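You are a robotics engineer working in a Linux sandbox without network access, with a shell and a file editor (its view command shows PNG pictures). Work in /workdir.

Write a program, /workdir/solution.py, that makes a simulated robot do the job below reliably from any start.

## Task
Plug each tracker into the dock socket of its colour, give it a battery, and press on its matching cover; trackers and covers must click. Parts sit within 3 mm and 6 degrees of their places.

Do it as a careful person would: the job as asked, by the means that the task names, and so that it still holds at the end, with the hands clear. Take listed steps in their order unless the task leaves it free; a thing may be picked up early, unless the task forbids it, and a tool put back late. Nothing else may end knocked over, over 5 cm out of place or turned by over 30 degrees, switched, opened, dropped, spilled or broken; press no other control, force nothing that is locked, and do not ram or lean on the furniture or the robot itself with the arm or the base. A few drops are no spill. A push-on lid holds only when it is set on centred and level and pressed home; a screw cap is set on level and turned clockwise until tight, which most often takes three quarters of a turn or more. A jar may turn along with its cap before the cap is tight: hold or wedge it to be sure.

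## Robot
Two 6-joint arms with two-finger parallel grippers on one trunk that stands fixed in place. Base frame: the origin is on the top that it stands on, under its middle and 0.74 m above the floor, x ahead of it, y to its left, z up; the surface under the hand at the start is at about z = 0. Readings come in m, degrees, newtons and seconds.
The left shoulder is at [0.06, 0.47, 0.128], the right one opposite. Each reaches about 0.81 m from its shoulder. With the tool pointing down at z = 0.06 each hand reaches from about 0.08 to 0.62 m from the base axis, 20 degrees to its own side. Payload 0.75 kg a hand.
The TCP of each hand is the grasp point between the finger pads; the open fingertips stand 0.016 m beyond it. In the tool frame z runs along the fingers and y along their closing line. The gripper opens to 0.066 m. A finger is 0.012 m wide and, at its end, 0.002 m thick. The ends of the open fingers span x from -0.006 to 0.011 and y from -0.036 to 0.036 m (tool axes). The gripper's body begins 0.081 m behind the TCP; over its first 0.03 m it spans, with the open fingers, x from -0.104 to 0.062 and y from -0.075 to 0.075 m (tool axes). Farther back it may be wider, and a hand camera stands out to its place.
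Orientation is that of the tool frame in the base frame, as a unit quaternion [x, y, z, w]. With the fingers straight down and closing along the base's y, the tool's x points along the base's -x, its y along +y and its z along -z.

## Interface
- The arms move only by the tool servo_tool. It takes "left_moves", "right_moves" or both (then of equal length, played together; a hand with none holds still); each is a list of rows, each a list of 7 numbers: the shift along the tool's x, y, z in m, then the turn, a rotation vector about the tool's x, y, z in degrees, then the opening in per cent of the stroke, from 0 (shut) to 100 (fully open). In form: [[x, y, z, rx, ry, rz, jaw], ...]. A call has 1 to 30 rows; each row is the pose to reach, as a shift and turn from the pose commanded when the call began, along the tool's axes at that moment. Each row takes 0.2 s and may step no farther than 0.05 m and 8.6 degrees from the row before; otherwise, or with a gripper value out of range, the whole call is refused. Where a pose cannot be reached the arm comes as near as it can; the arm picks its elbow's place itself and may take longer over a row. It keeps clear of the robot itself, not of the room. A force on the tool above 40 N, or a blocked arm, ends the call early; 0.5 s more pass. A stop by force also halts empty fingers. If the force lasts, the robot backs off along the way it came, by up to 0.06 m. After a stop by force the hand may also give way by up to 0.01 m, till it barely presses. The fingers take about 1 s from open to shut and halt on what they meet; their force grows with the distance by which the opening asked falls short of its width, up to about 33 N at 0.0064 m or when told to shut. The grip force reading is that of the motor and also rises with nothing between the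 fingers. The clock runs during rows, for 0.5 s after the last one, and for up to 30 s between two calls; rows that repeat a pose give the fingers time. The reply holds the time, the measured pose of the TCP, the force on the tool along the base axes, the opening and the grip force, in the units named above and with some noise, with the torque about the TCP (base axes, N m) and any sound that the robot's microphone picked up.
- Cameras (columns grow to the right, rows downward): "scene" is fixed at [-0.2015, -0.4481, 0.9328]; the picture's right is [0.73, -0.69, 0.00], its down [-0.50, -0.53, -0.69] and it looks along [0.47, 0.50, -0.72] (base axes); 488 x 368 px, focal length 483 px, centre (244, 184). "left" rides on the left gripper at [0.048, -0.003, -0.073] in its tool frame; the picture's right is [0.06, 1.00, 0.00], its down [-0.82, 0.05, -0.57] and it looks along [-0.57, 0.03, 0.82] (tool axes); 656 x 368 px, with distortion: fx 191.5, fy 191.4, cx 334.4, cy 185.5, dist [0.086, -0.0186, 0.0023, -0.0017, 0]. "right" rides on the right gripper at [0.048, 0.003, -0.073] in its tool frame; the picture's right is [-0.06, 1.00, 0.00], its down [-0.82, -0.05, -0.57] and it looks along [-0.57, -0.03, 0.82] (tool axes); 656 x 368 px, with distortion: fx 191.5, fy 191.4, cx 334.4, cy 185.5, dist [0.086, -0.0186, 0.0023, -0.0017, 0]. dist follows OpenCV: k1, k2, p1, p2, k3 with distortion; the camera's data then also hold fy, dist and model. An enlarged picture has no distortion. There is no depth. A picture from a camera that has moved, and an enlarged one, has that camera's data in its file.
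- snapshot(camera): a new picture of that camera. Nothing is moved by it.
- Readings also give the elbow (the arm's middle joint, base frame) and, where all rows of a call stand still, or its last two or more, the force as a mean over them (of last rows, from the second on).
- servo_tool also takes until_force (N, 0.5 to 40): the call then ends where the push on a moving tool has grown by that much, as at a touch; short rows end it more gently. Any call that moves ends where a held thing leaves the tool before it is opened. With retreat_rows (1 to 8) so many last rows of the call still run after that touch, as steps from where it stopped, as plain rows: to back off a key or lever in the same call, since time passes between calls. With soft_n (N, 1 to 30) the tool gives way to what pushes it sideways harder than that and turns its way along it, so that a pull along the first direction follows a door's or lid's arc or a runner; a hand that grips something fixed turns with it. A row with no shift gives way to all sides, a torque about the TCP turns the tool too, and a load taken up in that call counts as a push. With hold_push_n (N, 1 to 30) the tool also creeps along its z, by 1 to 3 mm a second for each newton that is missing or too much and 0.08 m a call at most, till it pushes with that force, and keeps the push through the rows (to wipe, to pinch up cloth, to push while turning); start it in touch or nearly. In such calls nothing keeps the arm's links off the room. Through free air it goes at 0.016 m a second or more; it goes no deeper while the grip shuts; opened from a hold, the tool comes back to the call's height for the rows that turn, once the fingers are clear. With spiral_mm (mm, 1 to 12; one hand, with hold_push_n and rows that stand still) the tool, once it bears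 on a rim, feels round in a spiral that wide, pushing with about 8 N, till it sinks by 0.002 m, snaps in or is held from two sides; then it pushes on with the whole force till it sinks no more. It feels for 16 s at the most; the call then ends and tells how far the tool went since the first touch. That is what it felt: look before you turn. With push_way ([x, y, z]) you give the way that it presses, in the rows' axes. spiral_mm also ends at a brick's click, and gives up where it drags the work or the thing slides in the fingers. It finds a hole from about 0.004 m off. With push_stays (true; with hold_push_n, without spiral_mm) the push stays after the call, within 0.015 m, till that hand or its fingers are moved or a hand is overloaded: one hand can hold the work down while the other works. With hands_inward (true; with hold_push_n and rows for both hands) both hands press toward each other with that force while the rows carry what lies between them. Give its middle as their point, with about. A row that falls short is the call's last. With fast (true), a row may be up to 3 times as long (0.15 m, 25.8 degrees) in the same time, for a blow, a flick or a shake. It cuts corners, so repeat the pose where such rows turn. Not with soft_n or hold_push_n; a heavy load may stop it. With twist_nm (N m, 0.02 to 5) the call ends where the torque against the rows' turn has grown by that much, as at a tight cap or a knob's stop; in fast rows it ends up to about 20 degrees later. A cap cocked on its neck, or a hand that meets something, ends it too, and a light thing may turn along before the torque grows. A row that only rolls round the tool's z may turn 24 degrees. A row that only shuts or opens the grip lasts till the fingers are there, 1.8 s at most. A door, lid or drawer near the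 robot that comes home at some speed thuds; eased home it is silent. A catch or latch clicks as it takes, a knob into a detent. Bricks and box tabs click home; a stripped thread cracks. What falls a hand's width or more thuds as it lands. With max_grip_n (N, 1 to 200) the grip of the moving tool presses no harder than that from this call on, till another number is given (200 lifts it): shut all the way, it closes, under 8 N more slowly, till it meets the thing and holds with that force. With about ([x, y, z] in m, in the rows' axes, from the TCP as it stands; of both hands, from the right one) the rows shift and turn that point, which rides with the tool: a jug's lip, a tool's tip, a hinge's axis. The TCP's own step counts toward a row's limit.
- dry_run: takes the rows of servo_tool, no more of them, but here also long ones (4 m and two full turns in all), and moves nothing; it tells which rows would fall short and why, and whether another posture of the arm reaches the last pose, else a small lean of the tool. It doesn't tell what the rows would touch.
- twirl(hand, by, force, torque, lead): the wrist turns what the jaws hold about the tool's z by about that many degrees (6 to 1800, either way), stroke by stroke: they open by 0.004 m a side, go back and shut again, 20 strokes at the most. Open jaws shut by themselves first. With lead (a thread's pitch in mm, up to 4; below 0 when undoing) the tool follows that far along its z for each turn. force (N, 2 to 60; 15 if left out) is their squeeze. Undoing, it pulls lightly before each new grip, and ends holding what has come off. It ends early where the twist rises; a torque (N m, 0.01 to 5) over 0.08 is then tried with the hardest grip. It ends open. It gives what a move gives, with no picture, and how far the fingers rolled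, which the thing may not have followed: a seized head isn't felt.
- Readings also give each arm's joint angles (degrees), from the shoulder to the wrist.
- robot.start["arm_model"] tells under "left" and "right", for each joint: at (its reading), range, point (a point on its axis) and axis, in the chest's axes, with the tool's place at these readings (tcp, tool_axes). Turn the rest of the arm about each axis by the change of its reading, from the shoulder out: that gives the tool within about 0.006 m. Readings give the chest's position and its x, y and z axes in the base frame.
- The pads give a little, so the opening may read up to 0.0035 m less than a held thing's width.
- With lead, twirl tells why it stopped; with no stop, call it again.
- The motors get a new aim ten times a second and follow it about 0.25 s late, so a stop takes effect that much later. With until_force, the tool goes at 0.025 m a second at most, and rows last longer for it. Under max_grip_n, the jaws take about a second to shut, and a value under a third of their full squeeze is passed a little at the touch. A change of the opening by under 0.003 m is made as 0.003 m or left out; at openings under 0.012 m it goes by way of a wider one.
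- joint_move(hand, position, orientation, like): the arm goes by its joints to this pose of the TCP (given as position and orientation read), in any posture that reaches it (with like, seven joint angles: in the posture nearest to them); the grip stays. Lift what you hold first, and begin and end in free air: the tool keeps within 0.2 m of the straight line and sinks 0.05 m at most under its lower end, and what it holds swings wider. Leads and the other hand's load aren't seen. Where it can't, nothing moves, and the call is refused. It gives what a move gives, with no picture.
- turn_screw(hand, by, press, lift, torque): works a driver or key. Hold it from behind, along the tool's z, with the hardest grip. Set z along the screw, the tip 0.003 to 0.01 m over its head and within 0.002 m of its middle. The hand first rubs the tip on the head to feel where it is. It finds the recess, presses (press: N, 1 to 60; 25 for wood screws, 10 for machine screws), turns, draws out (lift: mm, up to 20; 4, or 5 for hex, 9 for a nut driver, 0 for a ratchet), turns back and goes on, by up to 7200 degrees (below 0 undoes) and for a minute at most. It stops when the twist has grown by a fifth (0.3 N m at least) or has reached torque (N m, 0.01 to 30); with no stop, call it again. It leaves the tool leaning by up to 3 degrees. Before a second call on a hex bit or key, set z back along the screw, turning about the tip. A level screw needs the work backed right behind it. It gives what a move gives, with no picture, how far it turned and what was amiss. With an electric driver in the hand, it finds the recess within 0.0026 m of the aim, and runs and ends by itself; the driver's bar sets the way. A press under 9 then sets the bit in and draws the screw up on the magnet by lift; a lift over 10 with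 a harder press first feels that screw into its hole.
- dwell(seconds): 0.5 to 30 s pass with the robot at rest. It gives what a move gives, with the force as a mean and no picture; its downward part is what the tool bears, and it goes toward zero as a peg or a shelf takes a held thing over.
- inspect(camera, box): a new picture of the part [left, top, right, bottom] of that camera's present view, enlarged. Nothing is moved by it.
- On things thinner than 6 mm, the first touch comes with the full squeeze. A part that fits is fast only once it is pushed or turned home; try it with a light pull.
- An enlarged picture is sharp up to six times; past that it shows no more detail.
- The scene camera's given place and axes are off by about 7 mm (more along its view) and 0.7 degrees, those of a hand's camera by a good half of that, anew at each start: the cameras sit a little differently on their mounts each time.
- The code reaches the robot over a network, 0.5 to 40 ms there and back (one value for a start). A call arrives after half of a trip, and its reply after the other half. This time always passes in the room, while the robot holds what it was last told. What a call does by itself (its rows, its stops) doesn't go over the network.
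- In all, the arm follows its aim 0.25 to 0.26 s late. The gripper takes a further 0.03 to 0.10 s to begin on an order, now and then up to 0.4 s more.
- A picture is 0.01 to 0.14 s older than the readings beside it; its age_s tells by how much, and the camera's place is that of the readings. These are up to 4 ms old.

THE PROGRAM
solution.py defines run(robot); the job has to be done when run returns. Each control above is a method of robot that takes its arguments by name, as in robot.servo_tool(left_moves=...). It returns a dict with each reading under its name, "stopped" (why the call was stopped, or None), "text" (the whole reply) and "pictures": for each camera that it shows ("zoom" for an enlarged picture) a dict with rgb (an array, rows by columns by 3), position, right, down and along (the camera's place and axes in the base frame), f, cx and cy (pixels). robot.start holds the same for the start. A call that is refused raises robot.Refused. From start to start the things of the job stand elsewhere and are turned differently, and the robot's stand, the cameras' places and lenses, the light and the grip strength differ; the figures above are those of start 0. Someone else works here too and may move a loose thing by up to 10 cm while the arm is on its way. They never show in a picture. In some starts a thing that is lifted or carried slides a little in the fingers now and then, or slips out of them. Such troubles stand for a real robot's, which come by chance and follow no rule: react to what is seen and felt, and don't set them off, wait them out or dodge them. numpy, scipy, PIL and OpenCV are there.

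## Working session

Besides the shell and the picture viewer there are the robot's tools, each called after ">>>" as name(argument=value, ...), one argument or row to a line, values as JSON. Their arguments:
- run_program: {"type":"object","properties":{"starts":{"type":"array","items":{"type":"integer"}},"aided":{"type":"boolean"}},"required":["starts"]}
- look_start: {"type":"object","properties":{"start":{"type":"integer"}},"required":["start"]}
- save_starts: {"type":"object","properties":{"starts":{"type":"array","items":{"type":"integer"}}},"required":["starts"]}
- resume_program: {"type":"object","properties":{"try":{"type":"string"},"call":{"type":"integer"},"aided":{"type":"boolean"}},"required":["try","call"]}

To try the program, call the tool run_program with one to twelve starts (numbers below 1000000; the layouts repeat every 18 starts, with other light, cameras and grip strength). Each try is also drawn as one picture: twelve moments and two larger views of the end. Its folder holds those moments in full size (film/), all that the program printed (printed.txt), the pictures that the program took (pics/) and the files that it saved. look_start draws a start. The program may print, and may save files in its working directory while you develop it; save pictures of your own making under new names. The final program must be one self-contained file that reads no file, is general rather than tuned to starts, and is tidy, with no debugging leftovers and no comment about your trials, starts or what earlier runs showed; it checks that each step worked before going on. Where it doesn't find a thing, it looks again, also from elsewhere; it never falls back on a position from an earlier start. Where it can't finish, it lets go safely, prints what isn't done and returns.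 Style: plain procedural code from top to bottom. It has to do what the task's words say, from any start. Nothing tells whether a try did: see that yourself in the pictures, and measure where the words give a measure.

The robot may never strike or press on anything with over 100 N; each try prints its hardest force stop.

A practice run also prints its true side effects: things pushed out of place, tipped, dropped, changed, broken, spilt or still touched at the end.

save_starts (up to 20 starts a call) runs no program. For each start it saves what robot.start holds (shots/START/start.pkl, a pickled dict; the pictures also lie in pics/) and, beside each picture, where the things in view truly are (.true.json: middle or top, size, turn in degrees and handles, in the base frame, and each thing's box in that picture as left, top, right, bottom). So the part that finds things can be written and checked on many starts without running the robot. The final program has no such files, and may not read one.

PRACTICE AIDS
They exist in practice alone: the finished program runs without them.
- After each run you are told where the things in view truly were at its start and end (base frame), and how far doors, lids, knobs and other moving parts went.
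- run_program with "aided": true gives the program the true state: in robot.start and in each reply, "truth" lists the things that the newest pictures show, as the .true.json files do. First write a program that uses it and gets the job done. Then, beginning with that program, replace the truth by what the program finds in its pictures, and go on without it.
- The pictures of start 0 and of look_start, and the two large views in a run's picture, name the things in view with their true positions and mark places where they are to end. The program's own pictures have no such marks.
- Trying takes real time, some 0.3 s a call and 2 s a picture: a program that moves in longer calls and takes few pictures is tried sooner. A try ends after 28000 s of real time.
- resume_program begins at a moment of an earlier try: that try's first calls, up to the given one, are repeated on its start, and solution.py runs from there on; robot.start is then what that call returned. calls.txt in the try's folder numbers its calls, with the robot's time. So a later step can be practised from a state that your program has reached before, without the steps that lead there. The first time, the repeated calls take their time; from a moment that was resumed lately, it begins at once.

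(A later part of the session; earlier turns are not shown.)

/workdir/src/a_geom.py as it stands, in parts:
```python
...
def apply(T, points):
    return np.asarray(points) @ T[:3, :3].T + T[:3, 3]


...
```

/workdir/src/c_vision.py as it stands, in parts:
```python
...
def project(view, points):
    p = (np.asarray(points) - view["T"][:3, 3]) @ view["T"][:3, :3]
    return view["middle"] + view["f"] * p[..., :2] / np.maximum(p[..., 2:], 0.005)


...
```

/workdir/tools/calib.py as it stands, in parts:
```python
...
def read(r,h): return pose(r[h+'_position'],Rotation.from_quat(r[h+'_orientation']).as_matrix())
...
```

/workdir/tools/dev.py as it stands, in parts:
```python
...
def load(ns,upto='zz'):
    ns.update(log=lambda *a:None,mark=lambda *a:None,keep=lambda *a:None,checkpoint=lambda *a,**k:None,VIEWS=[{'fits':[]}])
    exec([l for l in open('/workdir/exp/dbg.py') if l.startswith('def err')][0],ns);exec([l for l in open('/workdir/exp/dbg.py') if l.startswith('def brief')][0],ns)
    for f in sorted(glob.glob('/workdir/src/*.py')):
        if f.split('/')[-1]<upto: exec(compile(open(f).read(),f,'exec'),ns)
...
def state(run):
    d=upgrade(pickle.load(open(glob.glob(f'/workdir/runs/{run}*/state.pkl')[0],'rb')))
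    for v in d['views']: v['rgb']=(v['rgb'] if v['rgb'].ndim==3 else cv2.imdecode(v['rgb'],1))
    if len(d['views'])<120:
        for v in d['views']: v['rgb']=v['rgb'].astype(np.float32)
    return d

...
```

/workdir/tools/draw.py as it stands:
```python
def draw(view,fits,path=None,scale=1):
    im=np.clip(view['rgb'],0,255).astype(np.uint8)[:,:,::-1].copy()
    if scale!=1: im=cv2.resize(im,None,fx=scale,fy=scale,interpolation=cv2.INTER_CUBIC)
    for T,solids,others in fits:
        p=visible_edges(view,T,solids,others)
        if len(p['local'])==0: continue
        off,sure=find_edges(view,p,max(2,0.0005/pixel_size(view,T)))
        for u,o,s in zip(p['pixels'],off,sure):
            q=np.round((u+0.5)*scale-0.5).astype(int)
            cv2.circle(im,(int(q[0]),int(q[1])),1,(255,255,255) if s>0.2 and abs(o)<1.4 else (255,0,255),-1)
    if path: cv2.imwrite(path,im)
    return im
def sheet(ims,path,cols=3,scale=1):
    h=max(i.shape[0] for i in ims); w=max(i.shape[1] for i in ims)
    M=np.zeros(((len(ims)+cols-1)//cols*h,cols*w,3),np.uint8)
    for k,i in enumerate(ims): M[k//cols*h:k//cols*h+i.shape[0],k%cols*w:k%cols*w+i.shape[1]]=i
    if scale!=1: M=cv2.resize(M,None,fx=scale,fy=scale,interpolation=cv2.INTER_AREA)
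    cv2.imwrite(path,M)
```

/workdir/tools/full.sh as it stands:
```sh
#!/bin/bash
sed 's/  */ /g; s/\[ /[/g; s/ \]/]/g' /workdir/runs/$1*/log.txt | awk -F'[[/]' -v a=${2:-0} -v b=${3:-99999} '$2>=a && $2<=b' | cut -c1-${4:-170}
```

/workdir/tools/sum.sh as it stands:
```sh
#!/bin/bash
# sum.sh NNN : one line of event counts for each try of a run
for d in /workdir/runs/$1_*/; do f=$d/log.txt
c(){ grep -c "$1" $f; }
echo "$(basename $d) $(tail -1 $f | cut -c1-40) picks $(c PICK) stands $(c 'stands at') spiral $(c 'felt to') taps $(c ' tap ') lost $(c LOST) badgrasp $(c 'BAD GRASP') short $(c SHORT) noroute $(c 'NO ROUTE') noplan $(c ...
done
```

```bash
cd /workdir && tools/sum.sh 028 | cut -c1-200; grep -H "INJECT" runs/028*/log.txt | sed 's/runs\/028_start//; s/\/log.txt//' ; echo; grep -n "INJECT\|LOST\|PICK\|NO PLAN\|NO ROUTE\|BAD\|!!" runs/028_start303/log.txt | tail -22 | cut -c1-170;  echo; grep -n "INJECT\|LOST\|PICK\|NO PLAN\|NO ROUTE\|BAD\|!!" runs/028_start307/log.txt | tail -22 | cut -c1-170
```

```text
028_start300 [1437/232] real 1835 cpu 261 picks 27 stands 7 spiral 2 taps 5 lost 4 badgrasp 0 short 0 noroute 0 noplan 0 fstop 1 seated 9 | All three trackers are plugged in, with battery an
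028_start301 [1164/191] real 1374 cpu 144 picks 20 stands 6 spiral 3 taps 3 lost 2 badgrasp 0 short 0 noroute 0 noplan 0 fstop 0 seated 9 | All three trackers are plugged in, with battery an
028_start302 [1449/232] real 1991 cpu 309 picks 24 stands 7 spiral 3 taps 11 lost 3 badgrasp 0 short 0 noroute 0 noplan 0 fstop 1 seated 10 | All three trackers are plugged in, with battery an
028_start303 [1371/236] real 1766 cpu 273 picks 29 stands 5 spiral 3 taps 2 lost 3 badgrasp 3 short 0 noroute 0 noplan 4 fstop 1 seated 7 | Not done: blue battery, blue cover
028_start304 [1307/216] real 1535 cpu 187 picks 22 stands 7 spiral 4 taps 8 lost 3 badgrasp 0 short 0 noroute 0 noplan 0 fstop 0 seated 10 | All three trackers are plugged in, with battery an
028_start305 [1257/222] real 1485 cpu 195 picks 24 stands 6 spiral 1 taps 6 lost 2 badgrasp 1 short 0 noroute 0 noplan 3 fstop 2 seated 9 | All three trackers are plugged in, with battery an
028_start306 [1229/202] real 1596 cpu 222 picks 21 stands 9 spiral 4 taps 3 lost 3 badgrasp 0 short 0 noroute 0 noplan 0 fstop 0 seated 9 | All three trackers are plugged in, with battery an
028_start307 [1455/303] real 2016 cpu 415 picks 33 stands 5 spiral 0 taps 2 lost 2 badgrasp 1 short 0 noroute 0 noplan 0 fstop 1 seated 7 | Not done: blue battery, blue cover
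300:[167/43] INJECT DROP tracker blue True [0.37 0.16 0.1 ]
300:[247/56] INJECT DROP tracker blue True [0.37 0.39 0.11]
300:[364/77] INJECT DROP tracker blue True [0.38 0.26 0.1 ]
301:[938/155] INJECT DROP cover orange True [0.37 0.06 0.11]
301:[981/164] INJECT DROP cover orange True [ 0.15 -0.09  0.13]
302:[127/39] INJECT DROP tracker blue False [0.17 0.07 0.07]
302:[202/53] INJECT DROP tracker blue True [ 0.12 -0.07  0.17]
302:[492/93] INJECT DROP tracker green True [0.43 0.28 0.17]
303:[684/125] INJECT DROP battery yellow False [ 0.44 -0.04  0.07]
303:[836/149] INJECT DROP cover green False [ 0.17 -0.    0.04]
303:[1033/184] INJECT DROP cover green True [ 0.22 -0.03  0.1 ]
304:[331/71] INJECT DROP tracker orange False [ 0.48 -0.35  0.08]
304:[407/87] INJECT DROP tracker orange False [ 0.13 -0.21  0.04]
304:[835/154] INJECT DROP battery yellow True [ 0.33 -0.09  0.16]
305:[572/104] INJECT DROP battery yellow True [ 0.28 -0.07  0.16]
305:[734/137] INJECT DROP cover orange True [0.33 0.04 0.14]
306:[172/45] INJECT DROP tracker blue True [0.28 0.15 0.14]
306:[528/98] INJECT DROP tracker green True [ 0.28 -0.06  0.14]
306:[955/166] INJECT DROP cover green True [0.38 0.07 0.18]
307:[432/84] INJECT DROP tracker green True [0.15 0.03 0.1 ]
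307:[466/90] INJECT DROP tracker green True [0.09 0.14 0.16]
307:[817/151] INJECT DROP battery yellow True [ 0.34 -0.15  0.15]

434:[810/146] PICK cover green right [0.16 0.  ] (0, 0, 1) w 0.05 lean 0.0 cost 0.0
443:[836/149] INJECT DROP cover green False [ 0.17 -0.    0.04]
444:[836/149]   LOST 0.0 [0.16 0.01 0.04]
448:[842/152] PICK cover green left [ 0.16 -0.04] (0, 1, 0) w 0.05 lean 0.0 cost 7.0
470:[890/159] PICK cover green right [0.15 0.01] (0, 1, 0) w 0.05 lean 50.0 cost 4.5
475:[911/164] PICK cover green right [0.15 0.01] (0, 1, 0) w 0.05 lean 40.0 cost 4.5
495:[956/171] !! the force on the tool passed its limit at 40 
496:[959/171] PICK cover green right [0.16 0.  ] (0, 0, 1) w 0.05 lean 0.0 cost 0.0
539:[1033/184] INJECT DROP cover green True [ 0.22 -0.03  0.1 ]
540:[1033/184]   LOST 0.0 [ 0.21 -0.02  0.1 ]
543:[1039/187] PICK cover green left [ 0.23 -0.06] (0, 0, -1) w 0.05 lean 0.0 cost 11.5
564:[1085/194] PICK cover green left [ 0.16 -0.  ] (0, 0, -1) w 0.05 lean 40.0 cost 9.0
570:[1098/197] PICK cover green left [ 0.16 -0.  ] (0, 0, -1) w 0.05 lean 50.0 cost 9.0
589:[1140/204] PICK cover green left [0.25 0.37] (0, 1, 0) w 0.05 lean 50.0 cost 4.5
610:[1187/211] PICK cover green right [ 0.16 -0.  ] (0, 0, 1) w 0.028 lean 0.0 cost 1.6
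656:[1258/220] !! snap
659:[1264/221] PICK cover orange left [0.37 0.41] (0, 0, 1) w 0.05 lean 1.0 cost 0.0
701:[1332/229] !! snap it sank and bears again, or is held from two 
705:[1338/230] NO PLAN battery ['blue']
711:[1344/233] PICK battery yellow right [ 0.41 -0.04] (0, 1, 0) w 0.032 lean 10.0 cost 10.3
722:[1366/236]   BAD GRASP 0.0487 0.032049999999999995
723:[1369/236] NO PLAN battery ['blue']

421:[821/152] PICK battery yellow right [ 0.25 -0.43] (0, 0, 1) w 0.03 lean 10.0 cost 1.4
457:[939/175] PICK cover orange left [0.4  0.28] (0, 0, 1) w 0.028 lean 10.0 cost 2.4
506:[1021/184] !! snap
509:[1027/185] PICK cover green left [0.19 0.24] (0, 0, 1) w 0.05 lean 0.0 cost 2.5
529:[1068/192] PICK cover green right [0.16 0.  ] (0, 0, 1) w 0.05 lean 0.0 cost 0.0
559:[1118/200] !! snap
566:[1134/205] PICK battery yellow right [ 0.33 -0.09] (0, 0, -1) w 0.012 lean 0.0 cost 16.3
572:[1152/211] PICK battery yellow right [ 0.33 -0.09] (0, 0, -1) w 0.012 lean 10.0 cost 16.4
581:[1185/222] PICK battery yellow right [ 0.33 -0.1 ] (0, 0, -1) w 0.012 lean 10.0 cost 17.0
588:[1203/228] PICK battery yellow right [ 0.33 -0.09] (0, 0, -1) w 0.012 lean 0.0 cost 18.5
595:[1221/234] PICK battery yellow right [ 0.33 -0.09] (0, 0, -1) w 0.012 lean 0.0 cost 20.5
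603:[1240/241] PICK battery yellow left [ 0.33 -0.09] (0, 0, -1) w 0.012 lean 20.0 cost 18.9
615:[1263/244] !! the force on the tool passed its limit at 40 
616:[1263/244]   BAD GRASP 0.0186 0.0117
617:[1266/244] PICK battery yellow right [ 0.33 -0.09] (0, 0, -1) w 0.012 lean 10.0 cost 20.5
624:[1287/250] PICK battery yellow right [ 0.33 -0.09] (0, 0, -1) w 0.012 lean 0.0 cost 22.5
631:[1305/256] PICK battery yellow right [ 0.33 -0.09] (0, 0, -1) w 0.012 lean 10.0 cost 22.7
641:[1372/275] PICK battery yellow right [ 0.32 -0.08] (0, 1, 0) w 0.032 lean 0.0 cost 11.6
652:[1404/287] PICK battery yellow right [ 0.32 -0.08] (1, 0, 0) w 0.032 lean 1.0 cost 9.7
656:[1416/291] PICK battery yellow left [ 0.33 -0.09] (0, 0, -1) w 0.012 lean 20.0 cost 22.9
661:[1429/296] PICK battery yellow right [ 0.33 -0.09] (0, 0, -1) w 0.012 lean 0.0 cost 24.4
666:[1446/301] PICK battery yellow left [ 0.33 -0.09] (0, 0, -1) w 0.012 lean 20.0 cost 23.2
```

```bash
cd /workdir && tools/full.sh 028_start303 680 720 200 | grep -v "settle\|lower" | head -20; echo ...; tools/full.sh 028_start303 1334 1371 200 | head -30; echo; echo 305; grep -n "INJECT\|LOST\|PICK\|NO PLAN\|NO ROUTE\|BAD\|!!" runs/028_start305/log.txt | tail -28 | cut -c1-150
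```

```text
[684/125] INJECT DROP battery yellow False [0.44 -0.04 0.07]
[684/125] LOST 0.0 [0.43 -0.03 0.07]
[689/127] tilted bat ye [415. -48. 5.] up(0, 1, 0) a0.49 r0.91 v1.00 m418 ok | bat ye [418. -52. -5.] up(0, 1, 0) a0.71 r0.87 v1.00 m407 ok [2.5 -4.2 -9.8 -22.3 -9.4 -1.3]
[689/127] recognise bat ye [415. -48. 5.] up(0, 1, 0) a0.49 r0.91 v1.00 m418 ok [418, 417, 225, 207, 156, 138, 118] 
[689/127] PICK battery yellow right [0.41 -0.05] (0, 1, 0) w 0.032 lean 0.0 cost 10.3
[690/127] renewed [-1.7 -6. 33.8 3.3 -2.2 -0.] [0.8 3.6 -22.1 -2.2 1.7 0.4]
[693/128] tilted bat ye [419. -44. -1.] up(0, 1, 0) a0.43 r0.91 v1.00 m456 ok | bat ye [419. -44. -1.] up(0, 1, 0) a0.73 r0.93 v1.00 m471 ok [-0.2 -0. 0.6 -1.2 -12.1 -0.1]
[693/128] recognise bat ye [419. -44. -1.] up(0, 1, 0) a0.43 r0.91 v1.00 m456 ok [456, 455, 244, 230, 253, 243, 175, 455] [3.9 3.8 -6.4 0. 0.1 -0.3]
[701/130] close bat ye [418. -46. 0.] up(0, 1, 0) a0.50 r0.89 v1.00 m480 ok [-0.9 -1.4 1.5 -0. -0. -0.]
[701/130] down [-1.4 -1.2 -9.4] [4.4 5.4 6.]
[703/130] down [-0.7 -0.2 -8.2] [4.2 5.1 5.8]
[705/130] down [-1. -0.6 -6.8] [3.6 6.1 8.6]
[707/130] down [-0.8 -1.3 -5.8] [11.9 14.9 17.7]
[709/130] down [-1. -1.4 -6.1] [11.1 14.3 21.7]
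[711/130] BAD GRASP 0.048 0.032049999999999995
[714/130] PICK battery yellow right [0.27 -0.61] (0, 0, -1) w 0.03 lean 11.0 cost 13.1
[719/131] tilted bat ye [298. -651. 6.] up(0, 1, 0) a0.43 r0.80 v1.00 m245 ok | bat ye [297. -650. 20.] up(0, 1, 0) a0.33 r0.84 v1.00 m282 POOR [-1.2 0.8 14.5 -26.3 -2.3 -0.7]
[719/131] recognise bat ye [298. -651. 6.] up(0, 1, 0) a0.43 r0.80 v1.00 m245 ok [218, 245, 133, 149, 148, 155, 36, -79] [26.6 -43.2 -30.6 3.2 -111.5 135.]
[720/132] PICK battery yellow right [0.3 -0.65] (0, 1, 0) w 0.03 lean 40.0 cost 5.5
...
[1338/230] seated cov or [339. 6. 59.] up(0, 0, 1) a0.99 r1.00 v1.00 m1464 ok [0.1 0.1 0.5 0. -0.4 -0.]
[1338/230] NO PLAN battery ['blue']
[1339/230] renewed [-1.5 0.4 -8.9 0.4 0.3 0.2] [0.9 0.4 -13.6 1. 0.7 0.1]
[1343/232] tilted bat ye [381. -74. 41.] up(0, 1, 0) a0.04 r0.72 v1.00 m83 POOR | bat ye [386. -73. 47.] up(0, 1, 0) a0.04 r0.67 v1.00 m113 POOR [5. 1.4 6.3 -1. 12.9 2.7]
[1343/232] recognise bat ye [381. -74. 41.] up(0, 1, 0) a0.04 r0.72 v1.00 m83 POOR [83, -85, 65, 68, -13, -65, -4] 
[1344/233] tilted bat ye [415. -45. 6.] up(0, 1, 0) a0.57 r0.79 v1.00 m368 ok | bat ye [414. -44. 8.] up(0, 1, 0) a0.62 r0.79 v1.00 m370 ok [-0.8 1.1 1.7 0.6 -0.5 0.3]
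[1344/233] recognise bat ye [415. -45. 6.] up(0, 1, 0) a0.57 r0.79 v1.00 m368 ok [368, 368, 245, 244, 182, 175, 178] 
[1344/233] PICK battery yellow right [0.41 -0.04] (0, 1, 0) w 0.032 lean 10.0 cost 10.3
[1350/234] tilted bat ye [417. -46. 1.] up(0, 1, 0) a0.47 r0.91 v1.00 m479 ok | bat ye [415. -44. 8.] up(0, 1, 0) a0.50 r0.90 v1.00 m485 ok [-2. 1.2 6.3 0.3 -0.7 0.2]
[1350/234] recognise bat ye [417. -46. 1.] up(0, 1, 0) a0.47 r0.91 v1.00 m479 ok [479, 479, 232, 214, 168, 150, 141, 479] [2.2 -0.6 -5.1 0. 0. 0.2]
[1353/235] settle [-2.9 2.4 -6.1] [-0. -0. 0.]
[1355/235] settle [-0.9 -1.2 -1.7] [-0. -0. 0.]
[1356/236] close bat ye [417. -46. -0.] up(0, 1, 0) a0.52 r0.92 v1.00 m488 ok [0.1 -0.1 -1.4 0.1 0.1 0.]
[1356/236] down [-0.8 -1.3 -13.1] [4.1 5.3 5.2]
[1358/236] down [0.7 0.9 -7.3] [5. 6. 5.3]
[1360/236] down [-0.1 -0.3 -7.2] [1.1 1.9 6.3]
[1362/236] down [-0.2 -0.7 -7.] [14.9 15.3 18.8]
[1364/236] down [-0.5 -1. -7.1] [9.6 11.2 24.3]
[1366/236] BAD GRASP 0.0487 0.032049999999999995
[1369/236] NO PLAN battery ['blue']
[1371/236] real 1766 cpu 273

305
283:[545/100] PICK battery yellow right [ 0.35 -0.25] (0, 0, 1) w 0.03 lean 1.0 cost 0.6
295:[572/104] INJECT DROP battery yellow True [ 0.28 -0.07  0.16]
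296:[572/104]   LOST 0.0 [ 0.28 -0.07  0.16]
299:[577/106] PICK battery yellow right [ 0.21 -0.23] (0, 0, 1) w 0.03 lean 5.0 cost 0.6
337:[638/116] PICK battery yellow right [ 0.19 -0.28] (0, 0, 1) w 0.03 lean 0.0 cost 0.6
371:[701/127] NO PLAN battery ['blue']
376:[710/132] NO PLAN battery ['blue']
377:[710/132] PICK cover orange left [0.36 0.09] (0, 0, 1) w 0.05 lean 10.0 cost 0.7
389:[734/137] INJECT DROP cover orange True [0.33 0.04 0.14]
390:[734/137]   LOST 0.0 [0.33 0.04 0.15]
395:[740/140] PICK cover orange left [0.34 0.05] (0, 1, 0) w 0.05 lean 4.0 cost 7.1
417:[786/147] PICK cover orange left [0.23 0.3 ] (0, 1, 0) w 0.05 lean 40.0 cost 4.6
436:[829/154] PICK cover orange right [ 0.18 -0.24] (0, 0, 1) w 0.05 lean 0.0 cost 0.0
468:[884/162] !! snap
471:[890/163] PICK cover green left [0.08 0.3 ] (0, 0, 1) w 0.028 lean 10.0 cost 3.1
491:[933/170] PICK cover green right [0.14 0.  ] (0, 0, 1) w 0.05 lean 0.0 cost 0.0
495:[943/173] PICK cover green right [0.14 0.  ] (0, 0, 1) w 0.05 lean 10.0 cost 0.6
526:[994/181] !! snap
529:[1000/182] PICK battery yellow left [ 0.1  -0.09] (0, 1, 0) w 0.03 lean 0.0 cost 8.5
551:[1045/189] !! the force on the tool passed its limit at 52 
552:[1047/189] PICK battery yellow left [0.23 0.29] (0, 1, 0) w 0.03 lean 40.0 cost 5.5
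563:[1067/192] !! the force on the tool passed its limit at 44 
564:[1067/192]   BAD GRASP 0.046 0.0296
565:[1070/192] NO PLAN battery ['blue']
572:[1080/197] PICK battery yellow left [0.23 0.29] (0, 1, 0) w 0.03 lean 41.0 cost 5.1
593:[1125/204] PICK battery yellow left [0.32 0.3 ] (0, 0, 1) w 0.03 lean 0.0 cost 0.6
643:[1205/214] PICK cover blue left [0.44 0.33] (0, 0, 1) w 0.05 lean 0.0 cost 0.0
669:[1248/221] !! snap it sank and bears again, or is held from two 
```

```bash
cd /workdir && tools/full.sh 028_start307 815 822 200 | head; echo ...; tools/full.sh 028_start307 1120 1210 200 | grep -v settle | head -40
```

```text
[817/151] INJECT DROP battery yellow True [0.34 -0.15 0.15]
[817/151] LOST 0.0 [0.34 -0.14 0.15]
[821/152] PICK battery yellow right [0.25 -0.43] (0, 0, 1) w 0.03 lean 10.0 cost 1.4
[822/152] renewed [1.1 3.6 -6.4 -0.2 0. -0.3] [0.7 0.1 -10.2 -1.1 1. 0.]
...
[1124/201] seated cov gr [341. -136. 59.] up(0, 0, 1) a1.00 r0.99 v1.00 m1686 ok [-0.1 0.4 0.1 0.2 1.9 0.1]
[1130/203] tilted bat ye [329. -93. 67.] up(0, 0, -1) a0.61 r0.60 v1.00 m94 POOR | bat ye [329. -93. 67.] up(0, 0, -1) a0.74 r0.60 v1.00 m96 ok [0. 0.2 -0. -0.8 -0.1 -0.2]
[1130/203] recognise bat ye [329. -93. 67.] up(0, 0, -1) a0.61 r0.60 v1.00 m94 POOR [16, 17, 94, 71, 43, -60, -25] 
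[1134/205] tilted bat ye [329. -93. 67.] up(0, 0, -1) a0.71 r0.69 v0.66 m72 ok | bat ye [330. -92. 68.] up(0, 0, -1) a0.74 r0.68 v0.67 m72 ok [0.3 0.7 0.9 1.6 0. -1.7]
[1134/205] recognise bat ye [329. -93. 67.] up(0, 0, -1) a0.71 r0.69 v0.66 m72 ok [72, 57, 57, 60, 48, 52, 33] 
[1134/205] PICK battery yellow right [0.33 -0.09] (0, 0, -1) w 0.012 lean 0.0 cost 16.3
[1139/206] recognise bat ye [335. -123. 67.] up(0, 0, -1) a0.00 r0.04 v1.00 m-1 POOR [-4, -1, -1, -11, -4, -4, -28, -86] [5.4 -30.1 -0.1 -0. 0.2 7.3]
[1148/209] tilted bat ye [324. -99. 41.] up(0, 1, 0) a0.58 r0.59 v1.00 m46 POOR | bat ye [324. -101. 44.] up(0, 1, 0) a0.58 r0.65 v1.00 m53 POOR [-0.6 -1.8 3.5 16.1 1.9 3.4]
[1148/209] recognise bat ye [324. -99. 41.] up(0, 1, 0) a0.58 r0.59 v1.00 m46 POOR [5, 16, 24, -5, 46, 45, -18] 
[1152/211] tilted bat ye [330. -93. 67.] up(0, 0, -1) a0.74 r0.71 v0.76 m73 ok | bat ye [330. -92. 68.] up(0, 0, -1) a0.77 r0.70 v0.76 m73 ok [0.3 0.7 0.9 1.7 0.1 -1.5]
[1152/211] recognise bat ye [330. -93. 67.] up(0, 0, -1) a0.74 r0.71 v0.76 m73 ok [73, 60, 64, 40, 54, 44, 47] 
[1152/211] PICK battery yellow right [0.33 -0.09] (0, 0, -1) w 0.012 lean 10.0 cost 16.4
[1157/212] tilted bat ye [329. -93. 67.] up(0, 0, -1) a0.70 r0.43 v1.00 m58 POOR | bat ye [329. -98. 69.] up(0, 0, -1) a0.78 r0.44 v1.00 m57 POOR [-0.2 -4.6 2.1 25.4 -1.5 -2.8]
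[1157/212] recognise bat ye [329. -93. 67.] up(0, 0, -1) a0.70 r0.43 v1.00 m58 POOR [53, 58, 54, 58, -52, -21, -9, 57] [-0.7 -0.5 -0.1 -0. 0.2 3.1]
[1166/215] tilted bat ye [329. -93. 67.] up(0, 0, -1) a0.64 r0.61 v1.00 m100 POOR | bat ye [329. -92. 68.] up(0, 0, -1) a0.75 r0.61 v1.00 m102 ok [-0.1 0.9 0.7 -1. -0.2 0.]
[1166/215] recognise bat ye [329. -93. 67.] up(0, 0, -1) a0.64 r0.61 v1.00 m100 POOR [34, 99, 28, 100, 50, 52, 3] 
[1170/217] tilted bat ye [329. -93. 67.] up(0, 0, -1) a0.69 r0.67 v0.65 m72 POOR | bat ye [329. -93. 67.] up(0, 0, -1) a0.71 r0.66 v0.65 m71 ok [0.2 -0. 0. -0. -0. -0.9]
[1170/217] recognise bat ye [329. -93. 67.] up(0, 0, -1) a0.69 r0.67 v0.65 m72 POOR [72, 56, 60, 36, 37, 52, 47] 
[1185/222] tilted bat ye [329. -95. 67.] up(0, 0, -1) a0.74 r0.71 v0.88 m76 ok | bat ye [329. -93. 68.] up(0, 0, -1) a0.75 r0.71 v0.90 m78 ok [0.2 2.1 0.7 -7.5 2.3 0.4]
[1185/222] recognise bat ye [329. -95. 67.] up(0, 0, -1) a0.74 r0.71 v0.88 m76 ok [76, 70, 62, 52, 48, 45, 53] 
[1185/222] PICK battery yellow right [0.33 -0.1] (0, 0, -1) w 0.012 lean 10.0 cost 17.0
[1190/223] tilted bat ye [329. -93. 67.] up(0, 0, -1) a0.49 r0.56 v1.00 m50 POOR | bat ye [329. -93. 68.] up(0, 0, -1) a0.75 r0.55 v1.00 m49 ok [0.1 0.5 0.8 0. -1.1 -0.]
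[1190/223] recognise bat ye [329. -93. 67.] up(0, 0, -1) a0.49 r0.56 v1.00 m50 POOR [46, 46, 50, 50, -31, -29, -1, 50] [0.4 1.5 0.2 -0. 0. -0.1]
[1199/226] tilted bat ye [329. -93. 67.] up(0, 0, -1) a0.61 r0.57 v1.00 m91 POOR | bat ye [329. -94. 66.] up(0, 0, -1) a0.66 r0.57 v1.00 m92 POOR [0.2 -0.6 -1. -1.5 -0.2 -0.5]
[1199/226] recognise bat ye [329. -93. 67.] up(0, 0, -1) a0.61 r0.57 v1.00 m91 POOR [91, 26, 63, 47, 51, 51, -21] 
[1203/228] tilted bat ye [329. -92. 67.] up(0, 0, -1) a0.70 r0.68 v0.68 m72 ok | bat ye [329. -92. 68.] up(0, 0, -1) a0.72 r0.68 v0.68 m72 ok [0.3 0.7 0.9 1.7 0.1 -1.4]
[1203/228] recognise bat ye [329. -92. 67.] up(0, 0, -1) a0.70 r0.68 v0.68 m72 ok [72, 58, 57, 59, 54, 47, 48] 
[1203/228] PICK battery yellow right [0.33 -0.09] (0, 0, -1) w 0.012 lean 0.0 cost 18.5
[1208/229] tilted bat ye [335. -124. 35.] up(0, 0, 1) a0.00 r1.00 v0.10 m0 POOR | bat ye [334. -119. 45.] up(0, 0, 1) a0.00 r1.00 v1.00 m0 POOR [-0.8 5.7 9.9 21.6 23.6 7.5]
[1208/229] recognise bat ye [335. -124. 35.] up(0, 0, 1) a0.00 r1.00 v0.10 m0 POOR [-4, 0, -4, 0, -3, -3, -124, -194] [5.5 -31.9 -32.1 -28. -177.6 -0.]
```

```bash
cd /workdir && cat tools/show.py | head -30; python3 tools/show.py 028_start303 3 0.6 127 128 130 131 234 236 && cp view/a.png view/b.png; python3 tools/show.py 028_start307 3 0.6 151 152 203 205 209 215
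```

```text
"""show.py run cols scale idx... : overlay fits of kept views"""
exec(open('/workdir/tools/dev.py').read());load(globals());exec(open('/workdir/tools/draw.py').read())
d=state(sys.argv[1]);V=d['views']
if len(sys.argv)==2: print(' '.join(f"{i}:{v['tag']}" for i,v in enumerate(V)));sys.exit()
ims=[]
for i in sys.argv[4:]:
    v=V[int(i)];v['rgb']=v['rgb'].astype(np.float32);im=draw(v,v.get('fits',[]));cv2.putText(im,f"{i} {v['tag']}",(4,16),0,.6,(0,255,255),1);ims.append(im)
sheet(ims,'/workdir/view/a.png',int(sys.argv[2]),float(sys.argv[3]))
```

View /workdir/view/b.png

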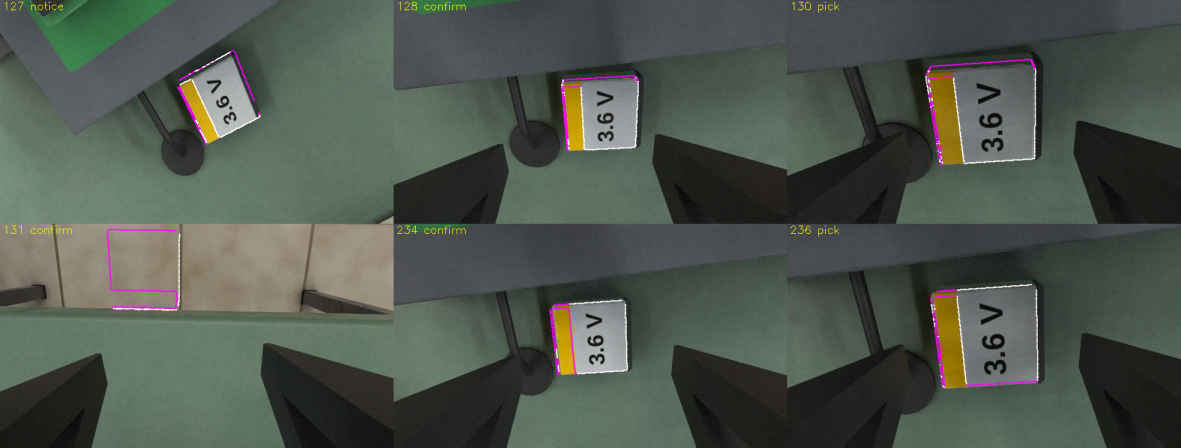

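View /workdir/view/a.png

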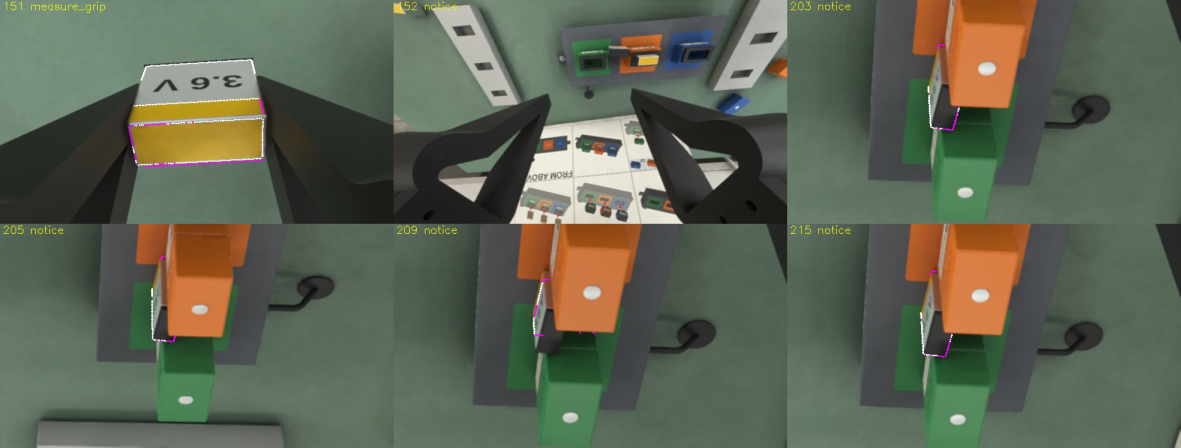

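```bash
cd /workdir && cat tools/dev.py; cat > /tmp/bat.py <<'EOF'
exec(open('/workdir/tools/dev.py').read());load(globals());exec(open('/workdir/tools/draw.py').read())
ims=[]
for run in ['027_start200','027_start203','027_start205','027_start207','027_start209','027_start211']:
    d=state(run);got={}
    for i,v in enumerate(d['views']):
        if v['fits'] and len(v['fits'][0][1])==3 and v['fits'][0][1][0]['paint']=='shell' and v['tag'] in('confirm','pick','seated') and v['tag'] not in got:
            got[v['tag']]=1
            T=v['fits'][0][0];c=project(v,apply(T,[0,0,.018]));r=int(0.03*v['f']/np.linalg.norm(T[:3,3]-v['T'][:3,3]))
            im=cv2.getRectSubPix(np.asarray(v['rgb']).astype(np.uint8),(2*r,2*r),tuple(float(x) for x in c));ims.append(cv2.resize(im,(200,200)))
ims=ims[:18]
cv2.imwrite('/workdir/view/a.png',np.vstack([np.hstack(ims[k:k+6]) for k in (0,6,12)])[...,::-1])
EOF
python3 /tmp/bat.py
```

```text
import glob,pickle,numpy as np,cv2,sys
np.set_printoptions(precision=3,suppress=True,linewidth=200)
def load(ns,upto='zz'):
    ns.update(log=lambda *a:None,mark=lambda *a:None,keep=lambda *a:None,checkpoint=lambda *a,**k:None,VIEWS=[{'fits':[]}])
    exec([l for l in open('/workdir/exp/dbg.py') if l.startswith('def err')][0],ns);exec([l for l in open('/workdir/exp/dbg.py') if l.startswith('def brief')][0],ns)
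    for f in sorted(glob.glob('/workdir/src/*.py')):
        if f.split('/')[-1]<upto: exec(compile(open(f).read(),f,'exec'),ns)
def pics(run):
    L=pickle.load(open(f'/workdir/runs/{run}/log.pkl','rb'));o={}
    for tag,r,c in L:
        if isinstance(r.get('pictures'),dict) and r['pictures'] and tag not in('mv','jm','start','dw'):
            o[tag]=(list(r['pictures'].values())[0],c)
    return o
def state(run):
    d=upgrade(pickle.load(open(glob.glob(f'/workdir/runs/{run}*/state.pkl')[0],'rb')))
    for v in d['views']: v['rgb']=(v['rgb'] if v['rgb'].ndim==3 else cv2.imdecode(v['rgb'],1))
    if len(d['views'])<120:
        for v in d['views']: v['rgb']=v['rgb'].astype(np.float32)
    return d

def upgrade(x):
    if isinstance(x,dict):
        if 'planes' in x and 'radius' not in x:
            c=x['corners'];x['middle']=c.mean(0);x['radius']=np.linalg.norm(c-c.mean(0),axis=1).max()
        else:
            for v in x.values(): upgrade(v)
    elif isinstance(x,(list,tuple)):
        for v in x: upgrade(v)
    return x
```

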